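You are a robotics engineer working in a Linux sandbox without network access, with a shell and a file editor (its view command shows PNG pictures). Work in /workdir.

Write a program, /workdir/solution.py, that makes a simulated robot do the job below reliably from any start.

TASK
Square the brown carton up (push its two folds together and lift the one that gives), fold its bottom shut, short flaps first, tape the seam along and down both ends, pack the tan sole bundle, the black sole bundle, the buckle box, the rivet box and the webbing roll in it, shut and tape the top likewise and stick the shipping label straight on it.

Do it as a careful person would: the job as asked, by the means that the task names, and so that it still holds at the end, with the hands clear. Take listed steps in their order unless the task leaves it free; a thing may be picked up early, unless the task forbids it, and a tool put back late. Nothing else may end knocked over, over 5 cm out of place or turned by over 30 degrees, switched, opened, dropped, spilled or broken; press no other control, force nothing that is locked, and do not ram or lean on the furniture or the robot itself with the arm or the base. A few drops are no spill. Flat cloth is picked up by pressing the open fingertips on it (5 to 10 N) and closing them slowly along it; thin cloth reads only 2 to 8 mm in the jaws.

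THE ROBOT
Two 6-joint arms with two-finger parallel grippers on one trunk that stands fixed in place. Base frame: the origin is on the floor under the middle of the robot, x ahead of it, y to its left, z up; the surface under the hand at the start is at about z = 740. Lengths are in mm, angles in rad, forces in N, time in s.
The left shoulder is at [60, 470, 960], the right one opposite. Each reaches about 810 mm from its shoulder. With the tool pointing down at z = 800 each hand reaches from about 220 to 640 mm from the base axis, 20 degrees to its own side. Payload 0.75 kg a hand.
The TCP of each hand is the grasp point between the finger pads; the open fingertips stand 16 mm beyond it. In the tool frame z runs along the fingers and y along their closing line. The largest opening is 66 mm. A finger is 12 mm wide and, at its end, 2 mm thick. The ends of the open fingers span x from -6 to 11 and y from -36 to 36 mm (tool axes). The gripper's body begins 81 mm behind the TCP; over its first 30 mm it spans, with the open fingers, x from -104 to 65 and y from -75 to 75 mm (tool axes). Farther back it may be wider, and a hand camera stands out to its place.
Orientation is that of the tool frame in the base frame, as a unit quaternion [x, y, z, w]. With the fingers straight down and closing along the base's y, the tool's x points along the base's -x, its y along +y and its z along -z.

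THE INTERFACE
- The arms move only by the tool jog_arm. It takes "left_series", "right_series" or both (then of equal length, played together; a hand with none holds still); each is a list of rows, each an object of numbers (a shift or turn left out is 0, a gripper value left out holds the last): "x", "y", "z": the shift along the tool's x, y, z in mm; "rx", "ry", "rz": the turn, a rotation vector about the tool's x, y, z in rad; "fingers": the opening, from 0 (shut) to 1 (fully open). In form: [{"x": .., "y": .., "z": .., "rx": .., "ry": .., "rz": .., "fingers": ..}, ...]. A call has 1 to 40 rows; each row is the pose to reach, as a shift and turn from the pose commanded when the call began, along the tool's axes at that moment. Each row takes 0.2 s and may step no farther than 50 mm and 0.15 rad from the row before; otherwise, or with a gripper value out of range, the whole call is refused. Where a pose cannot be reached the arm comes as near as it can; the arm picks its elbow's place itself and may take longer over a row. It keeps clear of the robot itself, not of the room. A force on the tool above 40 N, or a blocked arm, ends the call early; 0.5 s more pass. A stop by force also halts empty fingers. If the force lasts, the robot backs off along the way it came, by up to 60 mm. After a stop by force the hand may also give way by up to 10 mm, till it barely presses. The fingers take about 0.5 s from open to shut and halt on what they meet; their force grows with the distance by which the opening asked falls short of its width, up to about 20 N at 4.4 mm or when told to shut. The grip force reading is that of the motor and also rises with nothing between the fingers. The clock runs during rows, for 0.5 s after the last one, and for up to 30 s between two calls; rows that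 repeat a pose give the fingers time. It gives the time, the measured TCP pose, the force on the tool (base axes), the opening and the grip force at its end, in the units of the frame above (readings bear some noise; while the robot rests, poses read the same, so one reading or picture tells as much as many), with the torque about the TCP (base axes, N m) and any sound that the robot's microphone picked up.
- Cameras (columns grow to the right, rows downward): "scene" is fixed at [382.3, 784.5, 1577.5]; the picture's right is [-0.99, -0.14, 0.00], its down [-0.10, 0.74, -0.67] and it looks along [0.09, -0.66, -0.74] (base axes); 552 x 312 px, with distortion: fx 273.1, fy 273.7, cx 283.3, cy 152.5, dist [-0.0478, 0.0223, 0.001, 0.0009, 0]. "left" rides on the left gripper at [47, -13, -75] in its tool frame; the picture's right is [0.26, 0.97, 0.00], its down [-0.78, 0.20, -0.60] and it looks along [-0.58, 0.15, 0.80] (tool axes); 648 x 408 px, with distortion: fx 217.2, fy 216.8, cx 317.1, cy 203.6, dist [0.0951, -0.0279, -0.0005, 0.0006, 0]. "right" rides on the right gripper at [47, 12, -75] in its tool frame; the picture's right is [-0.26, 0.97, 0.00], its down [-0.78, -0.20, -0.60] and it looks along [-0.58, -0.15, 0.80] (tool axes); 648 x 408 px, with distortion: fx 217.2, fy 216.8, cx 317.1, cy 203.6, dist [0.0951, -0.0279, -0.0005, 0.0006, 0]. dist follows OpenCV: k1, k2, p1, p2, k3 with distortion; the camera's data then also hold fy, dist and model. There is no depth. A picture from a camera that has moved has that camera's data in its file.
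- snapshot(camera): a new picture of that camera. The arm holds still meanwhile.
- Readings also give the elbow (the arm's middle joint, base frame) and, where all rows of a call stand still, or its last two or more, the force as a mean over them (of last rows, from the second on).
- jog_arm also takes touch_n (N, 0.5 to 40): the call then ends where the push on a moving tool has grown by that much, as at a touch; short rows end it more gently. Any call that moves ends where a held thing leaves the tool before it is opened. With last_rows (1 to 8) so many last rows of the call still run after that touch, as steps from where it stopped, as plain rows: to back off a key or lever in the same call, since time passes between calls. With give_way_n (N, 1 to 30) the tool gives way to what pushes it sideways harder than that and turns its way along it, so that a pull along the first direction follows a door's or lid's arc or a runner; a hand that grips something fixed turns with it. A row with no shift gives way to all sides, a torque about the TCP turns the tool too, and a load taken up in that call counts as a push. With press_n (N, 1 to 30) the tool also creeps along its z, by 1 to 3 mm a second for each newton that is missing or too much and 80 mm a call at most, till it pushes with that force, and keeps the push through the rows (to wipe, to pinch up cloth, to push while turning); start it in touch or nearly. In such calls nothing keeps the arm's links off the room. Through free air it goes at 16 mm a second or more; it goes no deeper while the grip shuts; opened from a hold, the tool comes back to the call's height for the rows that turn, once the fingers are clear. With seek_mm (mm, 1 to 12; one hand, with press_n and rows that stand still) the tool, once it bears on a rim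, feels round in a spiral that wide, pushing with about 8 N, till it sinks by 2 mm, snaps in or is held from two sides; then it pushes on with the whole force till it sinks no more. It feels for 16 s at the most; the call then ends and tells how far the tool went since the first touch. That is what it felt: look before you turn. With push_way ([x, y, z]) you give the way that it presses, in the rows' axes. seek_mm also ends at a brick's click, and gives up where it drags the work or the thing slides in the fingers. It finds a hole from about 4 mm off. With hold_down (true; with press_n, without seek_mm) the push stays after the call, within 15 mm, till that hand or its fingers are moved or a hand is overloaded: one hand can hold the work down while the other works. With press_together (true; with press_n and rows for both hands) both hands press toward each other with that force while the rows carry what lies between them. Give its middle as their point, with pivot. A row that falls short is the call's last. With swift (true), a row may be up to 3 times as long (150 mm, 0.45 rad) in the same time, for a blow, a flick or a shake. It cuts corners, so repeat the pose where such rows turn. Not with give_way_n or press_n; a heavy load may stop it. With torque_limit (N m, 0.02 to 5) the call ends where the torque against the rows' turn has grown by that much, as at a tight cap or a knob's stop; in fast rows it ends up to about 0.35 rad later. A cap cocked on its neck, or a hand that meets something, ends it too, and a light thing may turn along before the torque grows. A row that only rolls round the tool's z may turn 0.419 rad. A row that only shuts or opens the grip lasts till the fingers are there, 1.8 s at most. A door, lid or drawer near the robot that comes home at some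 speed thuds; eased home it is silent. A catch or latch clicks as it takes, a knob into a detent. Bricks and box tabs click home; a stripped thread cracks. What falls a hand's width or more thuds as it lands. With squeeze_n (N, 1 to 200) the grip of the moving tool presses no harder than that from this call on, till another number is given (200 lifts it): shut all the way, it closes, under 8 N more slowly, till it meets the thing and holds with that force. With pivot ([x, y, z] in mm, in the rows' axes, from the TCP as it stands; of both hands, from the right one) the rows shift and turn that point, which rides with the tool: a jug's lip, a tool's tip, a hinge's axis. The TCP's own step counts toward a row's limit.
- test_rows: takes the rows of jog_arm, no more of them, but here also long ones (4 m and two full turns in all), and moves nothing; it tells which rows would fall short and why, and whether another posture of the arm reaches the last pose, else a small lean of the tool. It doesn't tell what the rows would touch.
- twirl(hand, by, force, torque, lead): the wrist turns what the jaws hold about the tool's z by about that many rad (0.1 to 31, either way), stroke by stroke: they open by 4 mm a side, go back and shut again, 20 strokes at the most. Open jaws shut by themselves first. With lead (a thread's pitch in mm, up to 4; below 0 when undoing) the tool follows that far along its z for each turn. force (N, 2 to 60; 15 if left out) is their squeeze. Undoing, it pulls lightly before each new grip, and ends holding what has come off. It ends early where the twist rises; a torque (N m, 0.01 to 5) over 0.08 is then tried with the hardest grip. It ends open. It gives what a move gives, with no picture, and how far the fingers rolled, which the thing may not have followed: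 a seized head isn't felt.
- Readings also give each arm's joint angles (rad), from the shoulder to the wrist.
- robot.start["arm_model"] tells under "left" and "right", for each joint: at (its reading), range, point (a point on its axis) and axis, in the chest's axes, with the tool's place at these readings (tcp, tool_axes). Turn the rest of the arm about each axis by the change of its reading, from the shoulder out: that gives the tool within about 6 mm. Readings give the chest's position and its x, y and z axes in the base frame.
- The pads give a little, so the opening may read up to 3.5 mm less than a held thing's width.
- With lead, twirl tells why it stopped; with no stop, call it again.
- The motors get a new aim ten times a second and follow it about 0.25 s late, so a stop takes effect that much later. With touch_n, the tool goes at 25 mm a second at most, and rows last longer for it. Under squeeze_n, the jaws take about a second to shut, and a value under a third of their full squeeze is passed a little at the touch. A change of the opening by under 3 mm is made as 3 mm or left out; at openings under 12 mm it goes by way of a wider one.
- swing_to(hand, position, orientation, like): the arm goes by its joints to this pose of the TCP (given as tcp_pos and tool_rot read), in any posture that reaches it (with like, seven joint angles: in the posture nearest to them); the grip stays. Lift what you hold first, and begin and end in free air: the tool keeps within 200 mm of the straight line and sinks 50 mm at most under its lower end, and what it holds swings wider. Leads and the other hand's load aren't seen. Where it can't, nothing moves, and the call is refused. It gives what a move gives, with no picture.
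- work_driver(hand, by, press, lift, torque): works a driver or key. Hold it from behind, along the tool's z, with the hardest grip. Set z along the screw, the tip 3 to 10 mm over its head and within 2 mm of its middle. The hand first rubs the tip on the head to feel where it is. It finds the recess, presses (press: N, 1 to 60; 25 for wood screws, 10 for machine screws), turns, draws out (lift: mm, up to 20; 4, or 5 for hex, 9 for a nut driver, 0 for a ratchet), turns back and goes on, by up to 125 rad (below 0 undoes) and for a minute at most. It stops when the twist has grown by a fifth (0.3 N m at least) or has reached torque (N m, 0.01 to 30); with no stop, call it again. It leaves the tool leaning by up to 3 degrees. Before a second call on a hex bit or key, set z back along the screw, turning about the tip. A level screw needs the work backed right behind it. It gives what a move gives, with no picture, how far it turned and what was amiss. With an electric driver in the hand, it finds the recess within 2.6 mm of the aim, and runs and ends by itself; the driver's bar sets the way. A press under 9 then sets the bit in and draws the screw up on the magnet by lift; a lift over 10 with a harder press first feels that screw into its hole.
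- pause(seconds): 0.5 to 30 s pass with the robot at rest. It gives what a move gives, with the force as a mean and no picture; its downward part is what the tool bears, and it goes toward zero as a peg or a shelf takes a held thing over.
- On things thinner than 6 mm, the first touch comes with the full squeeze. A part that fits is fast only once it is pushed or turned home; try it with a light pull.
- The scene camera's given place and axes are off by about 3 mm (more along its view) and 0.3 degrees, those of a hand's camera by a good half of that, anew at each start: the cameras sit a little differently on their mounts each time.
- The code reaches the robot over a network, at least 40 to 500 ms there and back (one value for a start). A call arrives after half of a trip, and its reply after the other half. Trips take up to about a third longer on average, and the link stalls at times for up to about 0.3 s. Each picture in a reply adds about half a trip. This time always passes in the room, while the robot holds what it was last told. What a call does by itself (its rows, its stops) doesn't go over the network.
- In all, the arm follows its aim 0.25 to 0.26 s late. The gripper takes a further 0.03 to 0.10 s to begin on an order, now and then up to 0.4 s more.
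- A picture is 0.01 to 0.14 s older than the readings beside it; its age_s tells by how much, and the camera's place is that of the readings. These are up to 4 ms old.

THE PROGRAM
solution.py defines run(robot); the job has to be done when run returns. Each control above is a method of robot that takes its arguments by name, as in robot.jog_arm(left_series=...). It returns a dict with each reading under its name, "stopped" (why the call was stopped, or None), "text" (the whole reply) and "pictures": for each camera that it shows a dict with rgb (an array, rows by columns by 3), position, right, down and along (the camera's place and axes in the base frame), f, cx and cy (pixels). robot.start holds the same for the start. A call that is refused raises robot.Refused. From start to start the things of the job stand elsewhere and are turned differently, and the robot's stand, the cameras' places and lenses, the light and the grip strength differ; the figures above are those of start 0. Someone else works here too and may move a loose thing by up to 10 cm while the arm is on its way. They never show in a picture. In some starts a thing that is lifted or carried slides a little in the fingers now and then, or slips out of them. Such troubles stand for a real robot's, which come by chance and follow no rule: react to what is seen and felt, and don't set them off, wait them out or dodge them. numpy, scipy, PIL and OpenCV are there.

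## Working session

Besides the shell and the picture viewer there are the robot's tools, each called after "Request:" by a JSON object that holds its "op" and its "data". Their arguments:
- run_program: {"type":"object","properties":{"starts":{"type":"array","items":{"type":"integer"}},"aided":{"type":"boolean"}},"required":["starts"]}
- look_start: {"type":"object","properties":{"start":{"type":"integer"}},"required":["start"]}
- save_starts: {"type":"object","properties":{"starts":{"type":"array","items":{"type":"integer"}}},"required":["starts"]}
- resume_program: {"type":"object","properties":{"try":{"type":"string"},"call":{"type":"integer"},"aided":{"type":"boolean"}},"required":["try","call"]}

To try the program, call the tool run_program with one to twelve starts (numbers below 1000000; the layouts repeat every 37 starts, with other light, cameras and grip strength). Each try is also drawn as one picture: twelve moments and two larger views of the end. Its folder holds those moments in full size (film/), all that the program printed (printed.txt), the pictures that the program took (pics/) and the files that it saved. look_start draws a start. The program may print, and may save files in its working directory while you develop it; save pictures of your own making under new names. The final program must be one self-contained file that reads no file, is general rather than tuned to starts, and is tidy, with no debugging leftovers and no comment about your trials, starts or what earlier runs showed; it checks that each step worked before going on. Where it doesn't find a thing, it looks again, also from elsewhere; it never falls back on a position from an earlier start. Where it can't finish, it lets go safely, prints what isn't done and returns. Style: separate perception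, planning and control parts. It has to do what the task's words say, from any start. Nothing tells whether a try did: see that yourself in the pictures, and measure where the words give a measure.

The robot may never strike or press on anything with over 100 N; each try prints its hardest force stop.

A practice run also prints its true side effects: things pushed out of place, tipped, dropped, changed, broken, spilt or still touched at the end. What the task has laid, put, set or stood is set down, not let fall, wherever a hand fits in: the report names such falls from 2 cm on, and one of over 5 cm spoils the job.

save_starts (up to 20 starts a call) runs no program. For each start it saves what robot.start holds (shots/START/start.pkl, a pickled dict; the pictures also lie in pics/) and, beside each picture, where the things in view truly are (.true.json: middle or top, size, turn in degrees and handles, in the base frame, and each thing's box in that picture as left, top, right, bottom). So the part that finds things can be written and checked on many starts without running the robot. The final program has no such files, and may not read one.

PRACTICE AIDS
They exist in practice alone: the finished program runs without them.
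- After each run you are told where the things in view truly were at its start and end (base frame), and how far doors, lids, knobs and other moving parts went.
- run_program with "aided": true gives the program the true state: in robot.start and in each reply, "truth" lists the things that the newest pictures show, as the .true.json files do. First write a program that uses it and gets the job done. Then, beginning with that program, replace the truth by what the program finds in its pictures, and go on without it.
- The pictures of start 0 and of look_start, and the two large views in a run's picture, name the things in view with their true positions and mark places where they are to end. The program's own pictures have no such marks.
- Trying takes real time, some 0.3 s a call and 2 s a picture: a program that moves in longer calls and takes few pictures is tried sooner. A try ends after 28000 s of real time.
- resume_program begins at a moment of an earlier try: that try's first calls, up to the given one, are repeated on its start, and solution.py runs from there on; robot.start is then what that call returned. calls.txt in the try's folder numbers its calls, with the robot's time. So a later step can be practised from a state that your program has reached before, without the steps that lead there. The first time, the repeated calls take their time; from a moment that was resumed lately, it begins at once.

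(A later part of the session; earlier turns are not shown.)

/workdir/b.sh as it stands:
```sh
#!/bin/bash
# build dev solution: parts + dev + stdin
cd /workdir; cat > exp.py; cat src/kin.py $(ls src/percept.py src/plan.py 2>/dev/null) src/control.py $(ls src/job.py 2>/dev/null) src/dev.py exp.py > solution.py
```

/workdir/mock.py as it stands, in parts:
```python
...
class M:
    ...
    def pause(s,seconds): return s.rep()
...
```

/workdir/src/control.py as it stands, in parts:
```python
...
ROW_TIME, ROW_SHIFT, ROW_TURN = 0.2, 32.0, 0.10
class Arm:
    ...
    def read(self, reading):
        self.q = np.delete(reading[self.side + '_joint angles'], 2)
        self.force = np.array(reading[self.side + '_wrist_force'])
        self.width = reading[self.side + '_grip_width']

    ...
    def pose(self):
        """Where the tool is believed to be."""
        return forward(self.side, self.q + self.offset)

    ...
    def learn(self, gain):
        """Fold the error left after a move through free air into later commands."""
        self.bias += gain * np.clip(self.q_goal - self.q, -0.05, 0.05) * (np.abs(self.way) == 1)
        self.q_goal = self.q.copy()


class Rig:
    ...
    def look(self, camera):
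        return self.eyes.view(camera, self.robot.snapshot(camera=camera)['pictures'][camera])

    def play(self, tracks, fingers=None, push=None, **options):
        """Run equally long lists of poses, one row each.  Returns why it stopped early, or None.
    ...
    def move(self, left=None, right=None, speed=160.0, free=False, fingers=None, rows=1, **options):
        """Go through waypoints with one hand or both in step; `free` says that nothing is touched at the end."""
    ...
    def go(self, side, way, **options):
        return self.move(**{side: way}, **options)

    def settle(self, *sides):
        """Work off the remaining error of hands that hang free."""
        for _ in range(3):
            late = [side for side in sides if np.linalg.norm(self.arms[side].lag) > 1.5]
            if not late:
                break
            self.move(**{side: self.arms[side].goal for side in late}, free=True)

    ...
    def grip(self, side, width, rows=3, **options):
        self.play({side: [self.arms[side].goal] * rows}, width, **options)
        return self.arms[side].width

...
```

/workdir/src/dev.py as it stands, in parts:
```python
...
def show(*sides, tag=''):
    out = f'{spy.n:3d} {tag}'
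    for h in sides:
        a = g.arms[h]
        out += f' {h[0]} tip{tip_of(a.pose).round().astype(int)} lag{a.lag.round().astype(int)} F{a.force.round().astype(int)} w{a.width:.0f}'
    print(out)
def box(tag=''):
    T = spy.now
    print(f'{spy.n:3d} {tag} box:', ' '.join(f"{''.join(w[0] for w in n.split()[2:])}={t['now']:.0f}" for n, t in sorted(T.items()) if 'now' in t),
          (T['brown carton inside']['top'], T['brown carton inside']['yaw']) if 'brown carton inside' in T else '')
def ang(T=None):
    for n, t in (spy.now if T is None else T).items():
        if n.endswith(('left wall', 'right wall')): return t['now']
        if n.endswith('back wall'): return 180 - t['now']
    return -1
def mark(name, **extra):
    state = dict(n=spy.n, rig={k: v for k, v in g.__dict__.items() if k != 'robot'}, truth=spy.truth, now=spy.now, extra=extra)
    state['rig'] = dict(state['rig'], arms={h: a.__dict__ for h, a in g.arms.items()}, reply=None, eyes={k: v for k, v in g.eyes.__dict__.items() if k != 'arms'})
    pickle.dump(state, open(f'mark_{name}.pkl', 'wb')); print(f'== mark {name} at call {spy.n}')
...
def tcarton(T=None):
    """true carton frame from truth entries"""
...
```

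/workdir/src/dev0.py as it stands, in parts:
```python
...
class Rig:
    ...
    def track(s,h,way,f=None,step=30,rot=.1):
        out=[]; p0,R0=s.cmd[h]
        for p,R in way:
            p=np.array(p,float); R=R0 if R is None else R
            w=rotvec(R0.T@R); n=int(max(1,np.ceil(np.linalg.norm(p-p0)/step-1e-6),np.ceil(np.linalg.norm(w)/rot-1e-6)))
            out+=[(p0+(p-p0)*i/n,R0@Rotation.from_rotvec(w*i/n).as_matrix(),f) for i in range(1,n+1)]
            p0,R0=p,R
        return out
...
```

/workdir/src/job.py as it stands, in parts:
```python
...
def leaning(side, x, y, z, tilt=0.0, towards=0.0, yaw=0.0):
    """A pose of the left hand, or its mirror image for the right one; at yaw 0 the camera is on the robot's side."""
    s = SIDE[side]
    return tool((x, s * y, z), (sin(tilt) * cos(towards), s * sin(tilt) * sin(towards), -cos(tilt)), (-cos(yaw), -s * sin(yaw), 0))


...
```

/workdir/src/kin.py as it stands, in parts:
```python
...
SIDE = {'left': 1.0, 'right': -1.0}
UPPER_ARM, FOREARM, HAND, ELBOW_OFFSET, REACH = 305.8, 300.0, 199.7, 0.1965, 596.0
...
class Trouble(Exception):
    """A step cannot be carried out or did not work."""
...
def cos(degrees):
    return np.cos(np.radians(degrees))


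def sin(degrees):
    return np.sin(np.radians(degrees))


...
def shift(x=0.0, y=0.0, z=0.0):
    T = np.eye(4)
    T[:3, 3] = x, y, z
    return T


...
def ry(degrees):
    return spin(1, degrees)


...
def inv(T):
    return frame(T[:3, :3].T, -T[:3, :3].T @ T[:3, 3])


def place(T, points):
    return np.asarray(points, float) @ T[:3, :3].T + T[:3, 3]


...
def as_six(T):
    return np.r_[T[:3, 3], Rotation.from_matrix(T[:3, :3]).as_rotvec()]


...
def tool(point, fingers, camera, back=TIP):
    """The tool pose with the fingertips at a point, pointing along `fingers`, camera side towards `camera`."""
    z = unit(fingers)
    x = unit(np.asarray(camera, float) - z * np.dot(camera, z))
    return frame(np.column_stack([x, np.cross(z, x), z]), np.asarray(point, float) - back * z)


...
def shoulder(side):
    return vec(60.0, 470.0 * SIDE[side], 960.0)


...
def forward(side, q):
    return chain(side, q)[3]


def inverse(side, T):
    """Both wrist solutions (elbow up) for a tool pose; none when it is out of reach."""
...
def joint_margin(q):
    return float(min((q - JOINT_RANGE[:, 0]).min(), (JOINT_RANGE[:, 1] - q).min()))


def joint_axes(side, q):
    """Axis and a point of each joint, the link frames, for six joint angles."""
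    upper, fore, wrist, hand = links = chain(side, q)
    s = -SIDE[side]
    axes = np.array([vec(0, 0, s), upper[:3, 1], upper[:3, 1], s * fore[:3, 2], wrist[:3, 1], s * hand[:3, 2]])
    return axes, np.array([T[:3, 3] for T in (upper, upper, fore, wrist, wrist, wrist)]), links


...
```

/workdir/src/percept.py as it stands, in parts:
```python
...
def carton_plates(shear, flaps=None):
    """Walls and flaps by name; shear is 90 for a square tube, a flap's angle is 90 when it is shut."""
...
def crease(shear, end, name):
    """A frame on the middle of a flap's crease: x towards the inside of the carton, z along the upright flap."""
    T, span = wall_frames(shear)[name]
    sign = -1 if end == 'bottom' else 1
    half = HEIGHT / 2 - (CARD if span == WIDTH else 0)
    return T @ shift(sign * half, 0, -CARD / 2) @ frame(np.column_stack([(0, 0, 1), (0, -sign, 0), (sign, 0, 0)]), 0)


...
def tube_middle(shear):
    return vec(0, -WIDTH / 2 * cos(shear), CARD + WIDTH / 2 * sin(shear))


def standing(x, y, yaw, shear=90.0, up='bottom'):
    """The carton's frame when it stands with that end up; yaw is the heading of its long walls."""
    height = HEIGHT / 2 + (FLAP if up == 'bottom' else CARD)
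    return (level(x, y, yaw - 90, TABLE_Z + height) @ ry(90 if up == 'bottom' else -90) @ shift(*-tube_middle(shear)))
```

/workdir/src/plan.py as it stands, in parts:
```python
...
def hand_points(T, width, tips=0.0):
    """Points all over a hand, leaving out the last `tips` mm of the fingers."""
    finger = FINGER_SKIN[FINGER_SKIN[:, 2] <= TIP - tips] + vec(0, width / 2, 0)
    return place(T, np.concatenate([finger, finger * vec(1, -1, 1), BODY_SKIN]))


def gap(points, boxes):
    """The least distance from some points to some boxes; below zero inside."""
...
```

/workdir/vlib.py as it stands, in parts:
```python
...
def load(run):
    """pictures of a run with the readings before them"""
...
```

View /workdir/runs/037_start1/film.png

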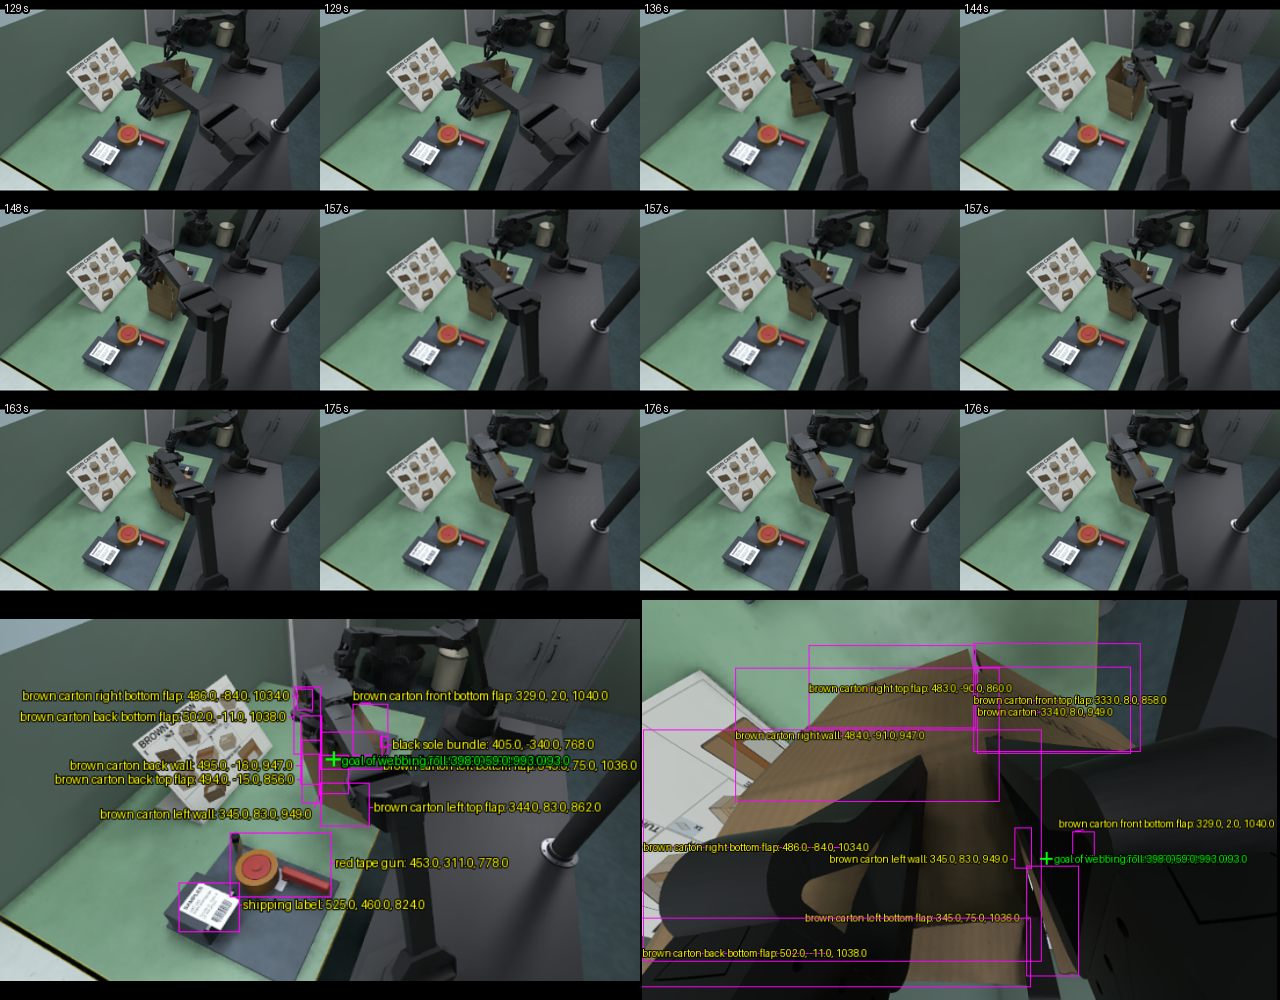

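```bash
cd /workdir; python3 - <<'E'
import pickle
L=pickle.load(open('runs/037_start1/log.pkl','rb'))
for e in L:
    if e['n'] in (88,94,96,97,98):
        print(e['n'])
        for t in e['reply'].get('truth',[]):
            if 'bottom' in t['name'] or t['name']=='brown carton': print('  ',t['name'][13:],t['centre'],t.get('axis'),t.get('pivot'),t.get('now'),t.get('handles'))
E
```

```text
88
    [330.0, 12.0, 871.0] None None None None
   left bottom flap [410.0, 111.0, 959.0] [0.99, -0.16, 0.0] [410.0, 111.0, 918.0] 0.0 [[436.0, 107.0, 991.0]]
   front bottom flap [330.0, 12.0, 963.0] [-0.01, 1.0, 0.0] [330.0, 12.0, 922.0] -0.0 [[329.0, 48.0, 995.0]]
   right bottom flap [411.0, -113.0, 959.0] [-0.99, 0.16, 0.0] [411.0, -113.0, 918.0] -0.0 [[385.0, -109.0, 991.0]]
   back bottom flap [492.0, -13.0, 963.0] [0.01, -1.0, 0.0] [491.0, -13.0, 922.0] -1.0 [[493.0, -49.0, 995.0]]
94
    [330.0, 12.0, 871.0] None None None None
   right bottom flap [411.0, -113.0, 959.0] [-0.99, 0.16, 0.0] [411.0, -113.0, 918.0] -0.0 [[385.0, -109.0, 991.0]]
   left bottom flap [410.0, 111.0, 959.0] [0.99, -0.16, 0.0] [410.0, 111.0, 918.0] 0.0 [[436.0, 107.0, 991.0]]
   back bottom flap [492.0, -13.0, 963.0] [0.01, -1.0, 0.0] [491.0, -13.0, 922.0] -1.0 [[493.0, -49.0, 995.0]]
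   front bottom flap [330.0, 12.0, 963.0] [-0.01, 1.0, 0.0] [330.0, 12.0, 922.0] -0.0 [[329.0, 48.0, 995.0]]
96
    [331.0, 12.0, 871.0] None None None None
   right bottom flap [414.0, -106.0, 958.0] [-0.99, 0.16, 0.0] [413.0, -113.0, 918.0] 9.0 [[389.0, -97.0, 990.0]]
   left bottom flap [411.0, 105.0, 958.0] [0.99, -0.16, 0.0] [411.0, 111.0, 918.0] 8.7 [[435.0, 96.0, 990.0]]
   back bottom flap [494.0, -13.0, 963.0] [0.01, -1.0, 0.0] [493.0, -13.0, 922.0] -1.0 [[495.0, -49.0, 995.0]]
   front bottom flap [331.0, 12.0, 963.0] [-0.01, 1.0, 0.0] [331.0, 12.0, 922.0] -0.0 [[331.0, 47.0, 995.0]]
97
    [324.0, 12.0, 871.0] None None None None
   right bottom flap [455.0, -95.0, 958.0] [-0.98, 0.18, 0.0] [453.0, -101.0, 918.0] 9.5 [[430.0, -85.0, 990.0]]
   left bottom flap [354.0, 92.0, 958.0] [0.98, -0.18, 0.0] [356.0, 99.0, 918.0] 9.9 [[379.0, 82.0, 990.0]]
   back bottom flap [487.0, -13.0, 963.0] [0.45, -0.89, 0.0] [485.0, -15.0, 922.0] -3.9 [[505.0, -44.0, 995.0]]
   front bottom flap [321.0, 11.0, 963.0] [-0.45, 0.89, 0.0] [324.0, 12.0, 922.0] -4.2 [[303.0, 42.0, 995.0]]
98
    [337.0, 9.0, 871.0] None None None None
   right bottom flap [490.0, -84.0, 958.0] [-0.98, 0.2, 0.0] [488.0, -90.0, 918.0] 10.1 [[466.0, -73.0, 990.0]]
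   left bottom flap [344.0, 73.0, 958.0] [0.98, -0.2, 0.0] [346.0, 80.0, 918.0] 10.8 [[368.0, 62.0, 990.0]]
   back bottom flap [501.0, -16.0, 962.0] [0.65, -0.76, 0.0] [497.0, -20.0, 922.0] -8.4 [[528.0, -40.0, 994.0]]
   front bottom flap [333.0, 6.0, 962.0] [-0.65, 0.76, 0.0] [337.0, 9.0, 922.0] -7.7 [[307.0, 30.0, 994.0]]
```

```bash
cd /workdir
./b.sh <<'E'
RESUME=('037_start1','y')
def main():
    for s in SIDE:
        C=tcarton(); a=ang(); k=SIDE[s]
        H=C@crease(a,'bottom',s); y=H[:3,1]@(1,0,0); y=np.sign(y)
        G=tool((0,30*y,42),(0,y*sin(40),-cos(40)),(0,y,1))
        g.go(s,H@G@shift(z=-70),fingers=40,free=True); g.settle(s); show(s)
        g.go(s,H@G,speed=80,free=True); g.settle(s); print(g.grip(s,0)); show(s)
        for th in (10,20,30,40,50):
            g.go(s,H@ry(th)@G,speed=80,push={s:(0,0,-3)}); show(s,tag=str(th)); box()
        g.look('scene')
        for th in (40,30):
            g.go(s,H@ry(th)@G,speed=80); show(s,tag=str(th)); box()
        g.grip(s,30,push={s:(0,0,0)}); box('rel')
        g.go(s,[g.arms[s].goal@shift(z=-60),leaning(s,380,250,1040)],free=True); g.look('scene'); box(); print(tcarton()[:3,3])
    mark('pre')
E
python3 mock.py 1 2>&1| grep -i -E -A3 "trouble|row|error"
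```

```text
TROUBLE the left arm cannot reach [ 389.  142. 1037.] [995] g.go(s,H@G@shift(z=-70),fingers=40,free=True); g.settle(s); show(s)
```

```bash
cd /workdir; cat > K.py <<'E'
ns={}
exec(''.join(open(f'/workdir/src/{n}.py').read() for n in('kin','percept','plan')),ns); globals().update(ns)
import numpy as np
np.set_printoptions(precision=1,suppress=True,linewidth=200)
def iks(s,T):
    w=T[:3,3]-T[:3,2]*HAND-shoulder(s)
    return f'{np.linalg.norm(w):.0f} '+' | '.join(f'{np.degrees(q).round().astype(int)} m{joint_margin(q):.2f}' for q in inverse(s,T))
E
python3 - <<'E'
from K import *
C=standing(411,0,90,80.4)
for s in SIDE:
  H=C@crease(80.4,'bottom',s); y=np.sign(H[0,1])
  for cam in (1,-1):
    G=tool((0,30*y,42),(0,y*sin(40),-cos(40)),(0,cam*y,cam))
    for th in (0,25,50): print(s,cam,th,iks(s,H@ry(th)@G))
E
```

```text
left 1 0 450 [  54   16   95  -39   45 -113] m0.95 | [ 54  16  95 141 -45  67] m0.60
left 1 25 506 [  62   29   78  -49   70 -121] m0.72 | [ 62  29  78 131 -70  59] m0.60
left 1 50 550 [  66   45   61  -59   90 -134] m0.44 | [ 66  45  61 121 -90  46] m0.26
left -1 0 450 [ 54  16  95 -39  45  67] m0.95 | [  54   16   95  141  -45 -113] m0.60
left -1 25 506 [ 62  29  78 -49  70  59] m0.72 | [  62   29   78  131  -70 -121] m0.60
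left -1 50 550 [ 66  45  61 -59  90  46] m0.44 | [  66   45   61  121  -90 -134] m0.26
right 1 0 478 [ 57  21  87 -42  61 -96] m0.85 | [ 57  21  87 138 -61  84] m0.65
right 1 25 549 [  61   39   61  -46   88 -114] m0.54 | [ 61  39  61 134 -88  66] m0.29
right 1 50 604 
right -1 0 478 [ 57  21  87 -42  61  84] m0.85 | [ 57  21  87 138 -61 -96] m0.65
right -1 25 549 [ 61  39  61 -46  88  66] m0.54 | [  61   39   61  134  -88 -114] m0.29
right -1 50 604 
```

```bash
cd /workdir; python3 - <<'E'
from K import *
import itertools
for cx in (411,450):
 for yaw in (90,70,45,110):
  C=standing(cx,0,yaw,85); pl=carton_plates(85)
  for name in ('left','right'):
   s='left'
   H=C@crease(85,'bottom',name); y=np.sign(H[:3,1]@(1,-.5,0)); res=[]
   obs=[place(C,p) for k,p in pl.items() if k!=('bottom',name)]
   for tilt,off,cam in itertools.product((0,10,20,30,40,50),(-30,0,30,55),(1,-1)):
    G=tool((0,off*y,50),(0,y*sin(tilt),-cos(tilt)),(0,cam*y,0)); best=-1
    for th in range(0,75,5):
      T=H@ry(th)@G; q=inverse(s,T)
      if not q or joint_margin(q[0])<.1 or gap(hand_points(T,3),obs)<5: break
      best=th
    res.append((best,tilt,off,cam))
   print(cx,yaw,name,sorted(res)[::-1][:4])
E
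```

```text
411 90 left [(35, 30, 55, -1), (35, 20, 0, 1), (30, 20, 30, 1), (30, 20, 30, -1)]
411 90 right [(-1, 50, 55, 1), (-1, 50, 55, -1), (-1, 50, 30, 1), (-1, 50, 30, -1)]
411 70 left [(35, 30, 55, -1), (35, 20, 0, 1), (35, 10, 0, 1), (30, 20, 30, 1)]
411 70 right [(20, 30, -30, 1), (15, 40, 0, 1), (0, 50, 0, 1), (0, 40, 0, -1)]
411 45 left [(35, 30, 55, -1), (35, 0, -30, -1), (30, 20, 30, -1), (30, 10, 0, -1)]
411 45 right [(50, 30, 55, -1), (30, 10, -30, -1), (25, 40, 55, -1), (25, 30, 30, -1)]
411 110 left [(30, 30, 55, -1), (25, 30, 30, 1), (25, 20, 30, 1), (25, 20, 30, -1)]
411 110 right [(-1, 50, 55, 1), (-1, 50, 55, -1), (-1, 50, 30, 1), (-1, 50, 30, -1)]
450 90 left [(30, 20, 0, 1), (25, 30, 55, -1), (25, 30, 30, 1), (25, 20, 0, -1)]
450 90 right [(-1, 50, 55, 1), (-1, 50, 55, -1), (-1, 50, 30, 1), (-1, 50, 30, -1)]
450 70 left [(35, 30, 55, -1), (35, 20, 0, 1), (25, 30, 30, 1), (25, 20, 30, 1)]
450 70 right [(15, 40, 0, 1), (0, 50, 0, 1), (0, 40, 0, -1), (-1, 50, 55, 1)]
450 45 left [(35, 30, 55, -1), (25, 20, 0, -1), (25, 10, -30, -1), (15, 40, 55, -1)]
450 45 right [(25, 40, 55, -1), (25, 30, 30, -1), (25, 20, -30, -1), (15, 30, 0, -1)]
450 110 left [(25, 30, 30, 1), (20, 30, 55, -1), (20, 20, 0, 1), (20, 20, 0, -1)]
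450 110 right [(-1, 50, 55, 1), (-1, 50, 55, -1), (-1, 50, 30, 1), (-1, 50, 30, -1)]
```

```bash
cd /workdir; python3 - <<'E'
s=open('src/control.py').read()
s=s.replace('''    def settle(self, *sides):''','''    def travel(self, fingers=None, **targets):
        """Go through free air with the joints turning evenly, to the usual posture for each pose."""
        ends = {side: posture(side, T) for side, T in targets.items()}
        starts = {side: self.arms[side].q_goal + self.arms[side].offset for side in ends}

        def tracks(count):
            return {side: [forward(side, q) for q in np.linspace(starts[side], ends[side], count + 1)] for side in ends}

        steps = np.abs([as_six(inv(A) @ B) for track in tracks(12).values() for A, B in zip(track, track[1:])])
        count = 12 * max(np.linalg.norm(steps[:, :3], axis=1).max() / ROW_SHIFT,
                         np.linalg.norm(steps[:, 3:], axis=1).max() / ROW_TURN)
        stopped = self.play({side: track[1:] for side, track in tracks(int(count) + 1).items()}, fingers,
                            dict.fromkeys(ends, (0, 0, 0)))
        if stopped:
            raise Trouble(f'a hand was stopped on its way: {stopped}')
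        for side in ends:
            self.arms[side].learn(0.7)

    def settle(self, *sides):''')
open('src/control.py','w').write(s)
s=open('src/kin.py').read()
s=s.replace('''def joint_axes(''','''def posture(side, T):
    """The joint angles for a pose with the wrist bent the usual way."""
    found = inverse(side, T)
    if not found or joint_margin(found[0]) < 0.03:
        raise Trouble(f'the {side} arm cannot reach {np.round(T[:3, 3])}')
    return found[0]


def joint_axes(''')
open('src/kin.py','w').write(s)
E
./b.sh <<'E'
RESUME=('037_start1','y')
def fold(s,o):
    C=tcarton(); a=ang(); k=SIDE[s]
    F=C@crease(a,'bottom','front'); y=-k*np.sign(F[1,1])
    G=F@tool((0,60*y,50),(0,-y*sin(35),-cos(35)),(0,y,0))
    H=C@crease(a,'bottom',s); H90=C@shift(*(tube_middle(a)-tube_middle(90))*(0,0,0))@crease(90,'bottom',s); n=-np.sign(H[0,1])
    def at(H,x,b,z,t=15): return H@tool((x,n*(80-b),z),(sin(t),0,-cos(t)),(0,-n,0))
    def arc(th,b,r=55): return at(H90,r*sin(th)-4*cos(th),b,r*cos(th)+2*sin(th))
    g.travel(**{o:G@shift(z=-60),s:at(H,-30,22,100)},fingers={o:40,s:0}); g.settle(o,s)
    g.move(**{o:G,s:at(H,-30,22,55)},speed=80,free=True); g.settle(o,s); print(g.grip(o,0)); box(); g.look('scene')
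    for th,b in ((5,22),(15,22),(25,22),(45,28),(70,40),(90,50)):
        g.go(s,arc(th,b),speed=60); show(s,tag=str(th)); box()
    for th in (100,110,120):
        g.go(s,arc(60,50),speed=60); box('rel')
        g.go(s,[arc(85,50),arc(th,55)],speed=60); show(s,tag=str(th)); box()
    g.go(s,arc(60,50),speed=60); box('rel'); spy.pause(seconds=10); box('10s'); g.look('scene')
    g.grip(o,30)
    g.move(**{o:G@shift(z=-60),s:at(H,30,50,110)},free=True); box()
def main():
    fold('right','left'); mark('r')
E
python3 mock.py 1 2>&1| grep -i -E -A3 "trouble|row|error"
```

```text
(no output)
```

Request:
{"op": "resume_program", "data": {"try": "runs/037_start1", "call": 88, "aided": true}}

```text
start 1: the program ran to its end; ended at 196 s after 27 calls; force stops 0; side effects: none; picture: runs/038_start1/film.png
truly, at the start (base frame, mm): tan sole bundle middle [405.0, -250.0, 768.0], turned -87.0 degrees; brown carton inside top [395.0, 100.0, 823.0], turned -90.0 degrees; black sole bundle middle [405.0, -340.0, 768.0], turned -87.0 degrees; buckle box middle [560.0, -242.0, 767.0], turned -94.0 degrees; rivet box middle [560.0, -320.0, 765.0], turned -94.0 degrees; webbing roll middle [545.0, -403.0, 761.0], turned -90.0 degrees; shipping label middle [525.0, 460.0, 824.0], turned -90.0 degrees; brown carton right bottom flap middle [353.0, -90.0, 745.0], turned to -0.0 degrees (shut 90.0, open 0.0); brown carton back bottom flap middle [349.0, -60.0, 751.0], turned to 0.0 degrees (shut 90.0, open 0.0); brown carton back wall middle [440.0, -60.0, 751.0], turned to 178.0 degrees (shut 90.0, open 0.0); sample board middle [470.0, -325.0, 744.0], turned -90.0 degrees; brown carton left bottom flap middle [353.0, 130.0, 748.0], turned to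 0.0 degrees (shut 90.0, open 0.0); brown carton front bottom flap middle [349.0, 100.0, 742.0], turned to 0.0 degrees (shut 90.0, open 0.0); brown carton back top flap middle [531.0, -60.0, 751.0], turned to 0.0 degrees (shut 90.0, open 0.0); brown carton left wall middle [440.0, 130.0, 748.0], turned to 2.0 degrees (shut 90.0, open 0.0); brown carton left top flap middle [527.0, 130.0, 748.0], turned to 0.0 degrees (shut 90.0, open 0.0)
truly, at the end (base frame, mm): brown carton middle [331.0, 11.0, 871.0], turned -90.0 degrees; tan sole bundle middle [405.0, -250.0, 768.0], turned -87.0 degrees; brown carton inside top [413.0, 11.0, 916.0], turned -90.0 degrees; black sole bundle middle [405.0, -340.0, 768.0], turned -87.0 degrees; shipping label middle [525.0, 460.0, 824.0], turned -90.0 degrees; brown carton right bottom flap middle [414.0, -70.0, 941.0], turned to 55.8 degrees (shut 90.0, open 0.0); brown carton left bottom flap middle [412.0, 120.0, 959.0], turned to 0.0 degrees (shut 90.0, open 0.0); brown carton front bottom flap middle [330.0, 11.0, 963.0], turned to -0.5 degrees (shut 90.0, open 0.0); brown carton back bottom flap middle [495.0, 5.0, 963.0], turned to -1.5 degrees (shut 90.0, open 0.0); brown carton right wall middle [413.0, -104.0, 871.0], turned to 87.7 degrees (shut 90.0, open 0.0); brown carton left wall middle [412.0, 120.0, 871.0], turned to 87.7 degrees (shut 90.0, open 0.0); brown carton back wall middle [494.0, 5.0, 871.0], turned to 92.3 degrees (shut 90.0, open 0.0); brown carton left top flap middle [412.0, 120.0, 784.0], turned to -0.0 degrees (shut 90.0, open 0.0); brown carton right top flap middle [413.0, -104.0, 784.0], turned to 0.0 degrees (shut 90.0, open 0.0); brown carton front top flap middle [331.0, 11.0, 780.0],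 turned to 0.3 degrees (shut 90.0, open 0.0); brown carton back top flap middle [494.0, 5.0, 780.0], turned to 1.1 degrees (shut 90.0, open 0.0)
truly, parts that move: brown carton right bottom flap turns from 90 (shut) to 0 (open) degrees: -0 at the start, -0 to 109.5 on the way, 55.8 at the end; brown carton back bottom flap turns from 90 (shut) to 0 (open) degrees: 0 at the start, -2.2 to 0 on the way, -1.5 at the end; brown carton back wall turns from 90 (shut) to 0 (open) degrees: 178 at the start, 92.3 to 178 on the way, 92.3 at the end; brown carton left bottom flap turns from 90 (shut) to 0 (open) degrees: 0 at the start, 0 to 0 on the way, 0 at the end; brown carton front bottom flap turns from 90 (shut) to 0 (open) degrees: 0 at the start, -2.3 to 0.9 on the way, -0.5 at the end; brown carton back top flap turns from 90 (shut) to 0 (open) degrees: 0 at the start, 0 to 1.7 on the way, 1.1 at the end; brown carton left wall turns from 90 (shut) to 0 (open) degrees: 2 at the start, 2 to 87.7 on the way, 87.7 at the end; brown carton left top flap turns from 90 (shut) to 0 (open) degrees: 0 at the start, 0 to 0 on the way, -0 at the end
2.3
 97  box: bbf=-1 bw=99 fbf=-0 ftf=0 lbf=0 ltf=-0 lw=81 rbf=-0 rtf=0 rw=81 ([411.0, 12.0, 916.0], -90.0)
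 99 5 r tip[ 355 -101  976] lag[ 1 -2  3] F[-4 -6 -1] w0
 99  box: bbf=-1 btf=0 bw=99 fbf=-0 ftf=0 lbf=0 ltf=-0 lw=81 rbf=7 ([411.0, 12.0, 916.0], -90.0)
100 15 r tip[358 -94 975] lag[ 4 -5  3] F[-4 -7  0] w0
100  box: bbf=-1 btf=0 bw=93 fbf=-0 ftf=0 lbf=0 ltf=-0 lw=87 rbf=10 ([412.0, 13.0, 916.0], -89.0)
101 25 r tip[360 -87 973] lag[ 6 -7  4] F[-5 -9  2] w0
101  box: bbf=-1 btf=0 bw=93 fbf=-0 ftf=-0 lbf=0 ltf=-0 lw=87 rbf=17 ([413.0, 14.0, 916.0], -89.0)
102 45 r tip[363 -68 963] lag[ 3 -4  4] F[-5 -9  1] w0
102  box: bbf=-1 btf=1 bw=93 fbf=-0 ftf=-1 lbf=0 ltf=-0 lw=87 rbf=37 ([415.0, 15.0, 916.0], -89.0)
103 70 r tip[371 -49 946] lag[-1  0  7] F[-6 -8  4] w0
103  box: bbf=-2 btf=2 bw=94 fbf=-1 ftf=-1 lbf=0 ltf=-0 lw=86 rbf=61 ([419.0, 19.0, 916.0], -87.0)
104 90 r tip[377 -40 930] lag[-5  4 10] F[-7 -6  6] w0
104  box: bbf=-2 btf=2 bw=93 fbf=-2 ftf=-2 lbf=0 ltf=-0 lw=87 rbf=80 ([423.0, 20.0, 916.0], -86.0)
105 rel box: bbf=-2 btf=1 bw=93 fbf=-2 ftf=-0 lbf=0 ltf=-0 lw=87 rbf=56 ([421.0, 19.0, 916.0], -87.0)
106 100 r tip[384 -41 919] lag[-3  4  8] F[-1  0  5] w0
106  box: bbf=-2 btf=1 bw=92 fbf=-2 ftf=-0 lbf=0 ltf=-0 lw=88 rbf=91 ([421.0, 19.0, 916.0], -87.0)
107 rel box: bbf=-2 btf=1 bw=92 fbf=-1 ftf=0 lbf=0 ltf=-0 lw=88 rbf=58 ([419.0, 16.0, 916.0], -88.0)
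108 110 r tip[385 -42 910] lag[-2  4  9] F[-1  1  5] w0
108  box: bbf=-2 btf=1 bw=92 fbf=-1 ftf=0 lbf=0 ltf=-0 lw=88 rbf=100 ([418.0, 16.0, 916.0], -88.0)
109 rel box: bbf=-2 btf=1 bw=92 fbf=-1 ftf=0 lbf=0 ltf=-0 lw=88 rbf=60 ([415.0, 14.0, 916.0], -89.0)
110 120 r tip[386 -47 901] lag[-1  3  8] F[-1  1  6] w0
110  box: bbf=-2 btf=1 bw=92 fbf=-1 ftf=0 lbf=0 ltf=-0 lw=88 rbf=110 ([415.0, 14.0, 916.0], -89.0)
111 rel box: bbf=-2 btf=1 bw=92 fbf=-1 ftf=0 lbf=0 ltf=-0 lw=88 rbf=61 ([413.0, 11.0, 916.0], -90.0)
112 10s box: bbf=-2 btf=1 bw=92 fbf=-0 ftf=0 lbf=0 ltf=-0 lw=88 rbf=58 ([413.0, 11.0, 916.0], -90.0)
115  box: bbf=-2 bw=92 fbf=-0 ftf=0 lbf=0 ltf=-0 lw=88 rbf=56 rtf=0 ([413.0, 11.0, 916.0], -90.0)
== mark r at call 115
```

```bash
cd /workdir
./b.sh <<'E'
RESUME=('038_start1','r')
def main():
    s,o='right','left'
    C=tcarton(); a=ang(); k=SIDE[s]
    F=C@crease(a,'bottom','front'); y=-k*np.sign(F[1,1])
    G=F@tool((0,60*y,50),(0,-y*sin(35),-cos(35)),(0,y,0))
    H=C@crease(a,'bottom',s); n=-np.sign(H[0,1])
    def at(x,z,b=60,t=10): return H@tool((x,n*(80-b),z),(sin(t),0,-cos(t)),(0,-n,0))
    def arc(th,r=55): return at(r*sin(th)-4*cos(th),r*cos(th)+2*sin(th))
    g.move(**{o:G},speed=80,free=True); g.settle(o,s); print(g.grip(o,0)); g.look('scene'); box()
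    g.go(s,[arc(45),arc(70),arc(90),arc(115)],speed=60); box('in'); spy.pause(seconds=30); box('30s')
    g.go(s,[arc(90),arc(60),arc(30)],speed=60); box('rel'); spy.pause(seconds=5); box('5s')
    for x,z in ((25,-22),(18,-28),(14,-34)):
        g.go(s,[arc(60,45),arc(90,35),at(x,z,t=0)],speed=60); show(s); box('in')
        g.go(s,[arc(90,35),at(35,50)],speed=60); box('rel')
    spy.pause(seconds=20); box('20s')
    mark('r2')
E
python3 mock.py 1 2>&1| grep -i -E -A3 "trouble|row|error"
```

```text
(no output)
```

Request:
{"op": "resume_program", "data": {"try": "runs/038_start1", "call": 115, "aided": true}}

```text
start 1: the program ran to its end; ended at 278 s after 17 calls; force stops 0; side effects: carton front bottom is still touched; picture: runs/039_start1/film.png
truly, at the start (base frame, mm): tan sole bundle middle [405.0, -250.0, 768.0], turned -87.0 degrees; brown carton inside top [395.0, 100.0, 823.0], turned -90.0 degrees; black sole bundle middle [405.0, -340.0, 768.0], turned -87.0 degrees; buckle box middle [560.0, -242.0, 767.0], turned -94.0 degrees; rivet box middle [560.0, -320.0, 765.0], turned -94.0 degrees; webbing roll middle [545.0, -403.0, 761.0], turned -90.0 degrees; shipping label middle [525.0, 460.0, 824.0], turned -90.0 degrees; brown carton right bottom flap middle [353.0, -90.0, 745.0], turned to -0.0 degrees (shut 90.0, open 0.0); brown carton back bottom flap middle [349.0, -60.0, 751.0], turned to 0.0 degrees (shut 90.0, open 0.0); brown carton back wall middle [440.0, -60.0, 751.0], turned to 178.0 degrees (shut 90.0, open 0.0); sample board middle [470.0, -325.0, 744.0], turned -90.0 degrees; brown carton left bottom flap middle [353.0, 130.0, 748.0], turned to 0.0 degrees (shut 90.0, open 0.0); brown carton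 front bottom flap middle [349.0, 100.0, 742.0], turned to 0.0 degrees (shut 90.0, open 0.0); brown carton back top flap middle [531.0, -60.0, 751.0], turned to 0.0 degrees (shut 90.0, open 0.0); brown carton left wall middle [440.0, 130.0, 748.0], turned to 2.0 degrees (shut 90.0, open 0.0); brown carton left top flap middle [527.0, 130.0, 748.0], turned to 0.0 degrees (shut 90.0, open 0.0)
truly, at the end (base frame, mm): brown carton middle [328.0, 11.0, 875.0], turned -90.0 degrees; tan sole bundle middle [405.0, -250.0, 768.0], turned -87.0 degrees; brown carton inside top [410.0, 10.0, 919.0], turned -90.0 degrees; black sole bundle middle [405.0, -340.0, 768.0], turned -87.0 degrees; rivet box middle [560.0, -320.0, 765.0], turned -94.0 degrees; webbing roll middle [545.0, -403.0, 761.0], turned -90.0 degrees; shipping label middle [525.0, 460.0, 824.0], turned -90.0 degrees; brown carton right bottom flap middle [412.0, -67.0, 932.0], turned to 72.3 degrees (shut 90.0, open 0.0); brown carton front bottom flap middle [328.0, 9.0, 967.0], turned to -0.9 degrees (shut 90.0, open 0.0); brown carton left bottom flap middle [411.0, 117.0, 964.0], turned to 0.0 degrees (shut 90.0, open 0.0); brown carton right wall middle [409.0, -105.0, 872.0], turned to 87.1 degrees (shut 90.0, open 0.0); brown carton back bottom flap middle [493.0, 1.0, 965.0], turned to -1.4 degrees (shut 90.0, open 0.0); brown carton left wall middle [410.0, 119.0, 876.0], turned to 87.1 degrees (shut 90.0, open 0.0); brown carton back wall middle [491.0, 3.0, 873.0], turned to 92.9 degrees (shut 90.0, open 0.0); brown carton right top flap middle [408.0, -103.0, 785.0], turned to 0.0 degrees (shut 90.0, open 0.0); brown carton front top flap middle [328.0, 13.0, 784.0], turned to 1.4 degrees (shut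 90.0, open 0.0)
truly, parts that move: brown carton right bottom flap turns from 90 (shut) to 0 (open) degrees: -0 at the start, -0 to 125 on the way, 72.3 at the end; brown carton back bottom flap turns from 90 (shut) to 0 (open) degrees: 0 at the start, -2.2 to 0 on the way, -1.4 at the end; brown carton back wall turns from 90 (shut) to 0 (open) degrees: 178 at the start, 92.3 to 178 on the way, 92.9 at the end; brown carton left bottom flap turns from 90 (shut) to 0 (open) degrees: 0 at the start, 0 to 0 on the way, 0 at the end; brown carton front bottom flap turns from 90 (shut) to 0 (open) degrees: 0 at the start, -1.6 to 0 on the way, -0.9 at the end; brown carton back top flap turns from 90 (shut) to 0 (open) degrees: 0 at the start, 0 to 0 on the way, 0 at the end; brown carton left wall turns from 90 (shut) to 0 (open) degrees: 2 at the start, 2 to 87.7 on the way, 87.1 at the end; brown carton left top flap turns from 90 (shut) to 0 (open) degrees: 0 at the start, 0 to 0 on the way, -0 at the end
2.3
121  box: bbf=-1 bw=92 fbf=-0 ftf=0 lbf=0 lw=88 rbf=56 rw=88 ([413.0, 11.0, 916.0], -90.0)
122 in box: bbf=-1 bw=92 fbf=-0 lbf=0 lw=88 rbf=109 rtf=0 rw=88 ([414.0, 12.0, 916.0], -90.0)
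123 30s box: bbf=-1 bw=93 fbf=-1 lbf=0 lw=87 rbf=113 rtf=0 rw=87 ([413.0, 12.0, 917.0], -90.0)
124 rel box: bbf=-1 bw=92 fbf=-1 lbf=0 lw=88 rbf=68 rtf=0 rw=88 ([413.0, 11.0, 917.0], -90.0)
125 5s box: bbf=-1 bw=92 fbf=-1 lbf=0 lw=88 rbf=68 rtf=0 rw=88 ([412.0, 11.0, 918.0], -90.0)
126  r tip[392 -70 904] lag[-2  8  7] F[-4 -2  3] w0
126 in box: bbf=-1 bw=93 fbf=-1 lbf=0 lw=87 rbf=117 rtf=0 rw=87 ([411.0, 10.0, 918.0], -91.0)
127 rel box: bbf=-1 bw=92 fbf=-1 lbf=0 lw=88 rbf=69 rtf=0 rw=88 ([411.0, 10.0, 918.0], -90.0)
128  r tip[391 -73 904] lag[-2 12 14] F[-3  1  7] w0
128 in box: bbf=-1 bw=93 fbf=-1 lbf=0 lw=87 rbf=117 rtf=0 rw=87 ([409.0, 8.0, 918.0], -91.0)
129 rel box: bbf=-1 bw=92 fbf=-1 lbf=0 lw=88 rbf=70 rtf=0 rw=88 ([410.0, 10.0, 918.0], -90.0)
130  r tip[392 -76 900] lag[-2 13 16] F[-2  1  9] w0
130 in box: bbf=-1 bw=93 fbf=-1 lbf=0 lw=87 rbf=125 rtf=0 rw=87 ([408.0, 7.0, 918.0], -92.0)
131 rel box: bbf=-1 bw=92 fbf=-1 lbf=0 lw=88 rbf=72 rtf=0 rw=88 ([409.0, 9.0, 918.0], -91.0)
132 20s box: bbf=-1 bw=93 fbf=-1 lbf=0 lw=87 rbf=72 rtf=0 rw=87 ([410.0, 10.0, 919.0], -90.0)
== mark r2 at call 132
```

```bash
cd /workdir; ./b.sh <<'E'
RESUME=('039_start1','r2')
def main():
    import time
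    s,o='right','left'
    g.look('scene'); C=tcarton(); a=ang(); k=SIDE[s]
    H=C@crease(a,'bottom',s); n=-np.sign(H[0,1])
    def at(x,z,b=70,t=10): return H@tool((x,n*(80-b),z),(sin(t),0,-cos(t)),(0,-n,0))
    def arc(th,r=45): return at(r*sin(th)-4*cos(th),r*cos(th)+2*sin(th))
    for k in (1,1,2,4):
        g.go(s,[arc(60),arc(90),at(38,-33)],speed=60); box('in'); t=time.time()
        for _ in range(k): spy.pause(seconds=30)
        box(f'held {k*30} real {time.time()-t:.0f}')
        g.go(s,[arc(90),at(40,50)],speed=60); box('rel')
    for _ in range(2): spy.pause(seconds=30)
    box('60s')
    mark('r3')
E
python3 mock.py 1 2>&1| grep -i -E -A3 "trouble|row|error"
```

```text
(no output)
```

Request:
{"op": "resume_program", "data": {"try": "runs/039_start1", "call": 132, "aided": true}}

```text
start 1: the program ran to its end; ended at 603 s after 19 calls; force stops 0; side effects: carton front bottom is still touched; picture: runs/040_start1/film.png
truly, at the start (base frame, mm): tan sole bundle middle [405.0, -250.0, 768.0], turned -87.0 degrees; brown carton inside top [395.0, 100.0, 823.0], turned -90.0 degrees; black sole bundle middle [405.0, -340.0, 768.0], turned -87.0 degrees; buckle box middle [560.0, -242.0, 767.0], turned -94.0 degrees; rivet box middle [560.0, -320.0, 765.0], turned -94.0 degrees; webbing roll middle [545.0, -403.0, 761.0], turned -90.0 degrees; shipping label middle [525.0, 460.0, 824.0], turned -90.0 degrees; brown carton right bottom flap middle [353.0, -90.0, 745.0], turned to -0.0 degrees (shut 90.0, open 0.0); brown carton back bottom flap middle [349.0, -60.0, 751.0], turned to 0.0 degrees (shut 90.0, open 0.0); brown carton back wall middle [440.0, -60.0, 751.0], turned to 178.0 degrees (shut 90.0, open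 0.0); sample board middle [470.0, -325.0, 744.0], turned -90.0 degrees; brown carton left bottom flap middle [353.0, 130.0, 748.0], turned to 0.0 degrees (shut 90.0, open 0.0); brown carton front bottom flap middle [349.0, 100.0, 742.0], turned to 0.0 degrees (shut 90.0, open 0.0); brown carton back top flap middle [531.0, -60.0, 751.0], turned to 0.0 degrees (shut 90.0, open 0.0); brown carton left wall middle [440.0, 130.0, 748.0], turned to 2.0 degrees (shut 90.0, open 0.0); brown carton left top flap middle [527.0, 130.0, 748.0], turned to 0.0 degrees (shut 90.0, open 0.0)
truly, at the end (base frame, mm): brown carton middle [329.0, 13.0, 876.0], turned -90.0 degrees; tan sole bundle middle [405.0, -250.0, 768.0], turned -87.0 degrees; brown carton inside top [411.0, 11.0, 920.0], turned -90.0 degrees; black sole bundle middle [405.0, -340.0, 768.0], turned -87.0 degrees; rivet box middle [560.0, -320.0, 765.0], turned -94.0 degrees; webbing roll middle [545.0, -403.0, 761.0], turned -90.0 degrees; shipping label middle [525.0, 460.0, 824.0], turned -90.0 degrees; brown carton right bottom flap middle [412.0, -64.0, 927.0], turned to 80.5 degrees (shut 90.0, open 0.0); brown carton front bottom flap middle [329.0, 10.0, 967.0], turned to -0.7 degrees (shut 90.0, open 0.0); brown carton left bottom flap middle [412.0, 118.0, 966.0], turned to 0.0 degrees (shut 90.0, open 0.0); brown carton back bottom flap middle [494.0, 3.0, 966.0], turned to -1.3 degrees (shut 90.0, open 0.0); brown carton right wall middle [410.0, -103.0, 872.0], turned to 87.4 degrees (shut 90.0, open 0.0); brown carton left wall middle [411.0, 121.0, 879.0], turned to 87.4 degrees (shut 90.0, open 0.0); brown carton back wall middle [492.0, 6.0, 875.0], turned to 92.6 degrees (shut 90.0, open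 0.0); brown carton right top flap middle [410.0, -100.0, 784.0], turned to 0.0 degrees (shut 90.0, open 0.0); brown carton front top flap middle [329.0, 16.0, 785.0], turned to 1.3 degrees (shut 90.0, open 0.0)
truly, parts that move: brown carton right bottom flap turns from 90 (shut) to 0 (open) degrees: -0 at the start, -0 to 133.1 on the way, 80.5 at the end; brown carton back bottom flap turns from 90 (shut) to 0 (open) degrees: 0 at the start, -1.5 to 0 on the way, -1.3 at the end; brown carton back wall turns from 90 (shut) to 0 (open) degrees: 178 at the start, 92.3 to 178 on the way, 92.6 at the end; brown carton left bottom flap turns from 90 (shut) to 0 (open) degrees: 0 at the start, 0 to 0 on the way, 0 at the end; brown carton front bottom flap turns from 90 (shut) to 0 (open) degrees: 0 at the start, -1 to 0 on the way, -0.7 at the end; brown carton back top flap turns from 90 (shut) to 0 (open) degrees: 0 at the start, 0 to 0 on the way, 0 at the end; brown carton left wall turns from 90 (shut) to 0 (open) degrees: 2 at the start, 2 to 87.7 on the way, 87.4 at the end; brown carton left top flap turns from 90 (shut) to 0 (open) degrees: 0 at the start, 0 to 0 on the way, -0 at the end
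134 in box: bbf=-1 bw=92 fbf=-1 ftf=1 lbf=0 lw=88 rbf=126 rtf=0 rw=88 ([410.0, 10.0, 919.0], -90.0)
135 held 30 real 44 box: bbf=-1 bw=93 fbf=-1 ftf=1 lbf=0 lw=87 rbf=132 rtf=0 rw=87 ([410.0, 10.0, 919.0], -91.0)
136 rel box: bbf=-1 bw=92 fbf=-1 ftf=1 lbf=0 lw=88 rbf=80 rtf=0 rw=88 ([409.0, 10.0, 919.0], -91.0)
137 in box: bbf=-1 bw=92 fbf=-1 ftf=1 lbf=0 lw=88 rbf=126 rtf=0 rw=88 ([410.0, 10.0, 919.0], -90.0)
138 held 30 real 43 box: bbf=-1 bw=93 fbf=-1 ftf=1 lbf=0 lw=87 rbf=130 rtf=0 rw=87 ([409.0, 10.0, 919.0], -91.0)
139 rel box: bbf=-1 bw=92 fbf=-1 ftf=1 lbf=0 lw=88 rbf=80 rtf=0 rw=88 ([409.0, 10.0, 919.0], -90.0)
140 in box: bbf=-1 bw=92 fbf=-1 ftf=1 lbf=0 lw=88 rbf=127 rtf=0 rw=88 ([410.0, 10.0, 919.0], -91.0)
142 held 60 real 87 box: bbf=-1 bw=93 fbf=-1 ftf=1 lbf=0 lw=87 rbf=133 rtf=0 rw=87 ([409.0, 10.0, 920.0], -91.0)
143 rel box: bbf=-1 bw=92 fbf=-1 ftf=1 lbf=0 lw=88 rbf=80 rtf=0 rw=88 ([409.0, 10.0, 920.0], -91.0)
144 in box: bbf=-1 bw=92 fbf=-1 ftf=1 lbf=0 lw=88 rbf=126 rtf=0 rw=88 ([409.0, 10.0, 920.0], -91.0)
148 held 120 real 163 box: bbf=-1 bw=93 fbf=-1 ftf=1 lbf=0 lw=87 rbf=133 rtf=0 rw=87 ([409.0, 10.0, 920.0], -91.0)
149 rel box: bbf=-1 bw=92 fbf=-1 ftf=1 lbf=0 lw=88 rbf=80 rtf=0 rw=88 ([409.0, 10.0, 920.0], -91.0)
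151 60s box: bbf=-1 bw=93 fbf=-1 ftf=1 lbf=0 lw=87 rbf=80 rtf=0 rw=87 ([411.0, 11.0, 920.0], -90.0)
== mark r3 at call 151
```

```bash
cd /workdir
./b.sh <<'E'
RESUME=('039_start1','r2')
def hold(C,a,o):
    F=C@crease(a,'bottom','front'); y=SIDE[o]*np.sign(F[1,1])
    return F,tool((0,60*y,50),(0,-y*sin(35),-cos(35)),(0,y,0))
def main():
    g.grip('left',30); g.move(left=L.goal@shift(z=-60),right=shift(z=60)@R.goal,free=True); g.look('scene')
    s,o='left','right'
    C=tcarton(); a=ang(); F,G=hold(C,a,o)
    H=C@crease(a,'bottom',s); n=-np.sign(H[0,1])
    def at(x,z,b=70,t=15): return H@tool((x,n*(80-b),z),(sin(t),0,-cos(t)),(0,-n,0))
    def arc(th,b,r=55): return at(r*sin(th)-4*cos(th),r*cos(th)+2*sin(th),b)
    g.travel(**{o:F@G@shift(z=-60),s:at(-30,100,22)},fingers={o:40,s:0}); g.settle(o,s)
    g.move(**{o:F@G,s:at(-30,55,22)},speed=80,free=True); g.settle(o,s); print(g.grip(o,0)); g.look('scene'); box()
    g.go(s,[arc(th,b) for th,b in ((5,22),(15,22),(25,22),(45,28),(70,40),(90,55))]+[at(38,-30)],speed=60); box('in'); spy.pause(seconds=3)
    g.go(s,[arc(90,70),at(40,60),at(0,130)],speed=80); box('rel'); mark('both')
    for th in (10,20,30,40):
        g.go(o,F@ry(th)@G,speed=60,push={o:(0,0,-4)}); show(o,tag=str(th)); box()
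    g.look('scene'); g.look('left')
E
python3 mock.py 1 2>&1| grep -i -E -A3 "trouble|row|error"
```

```text
(no output)
```

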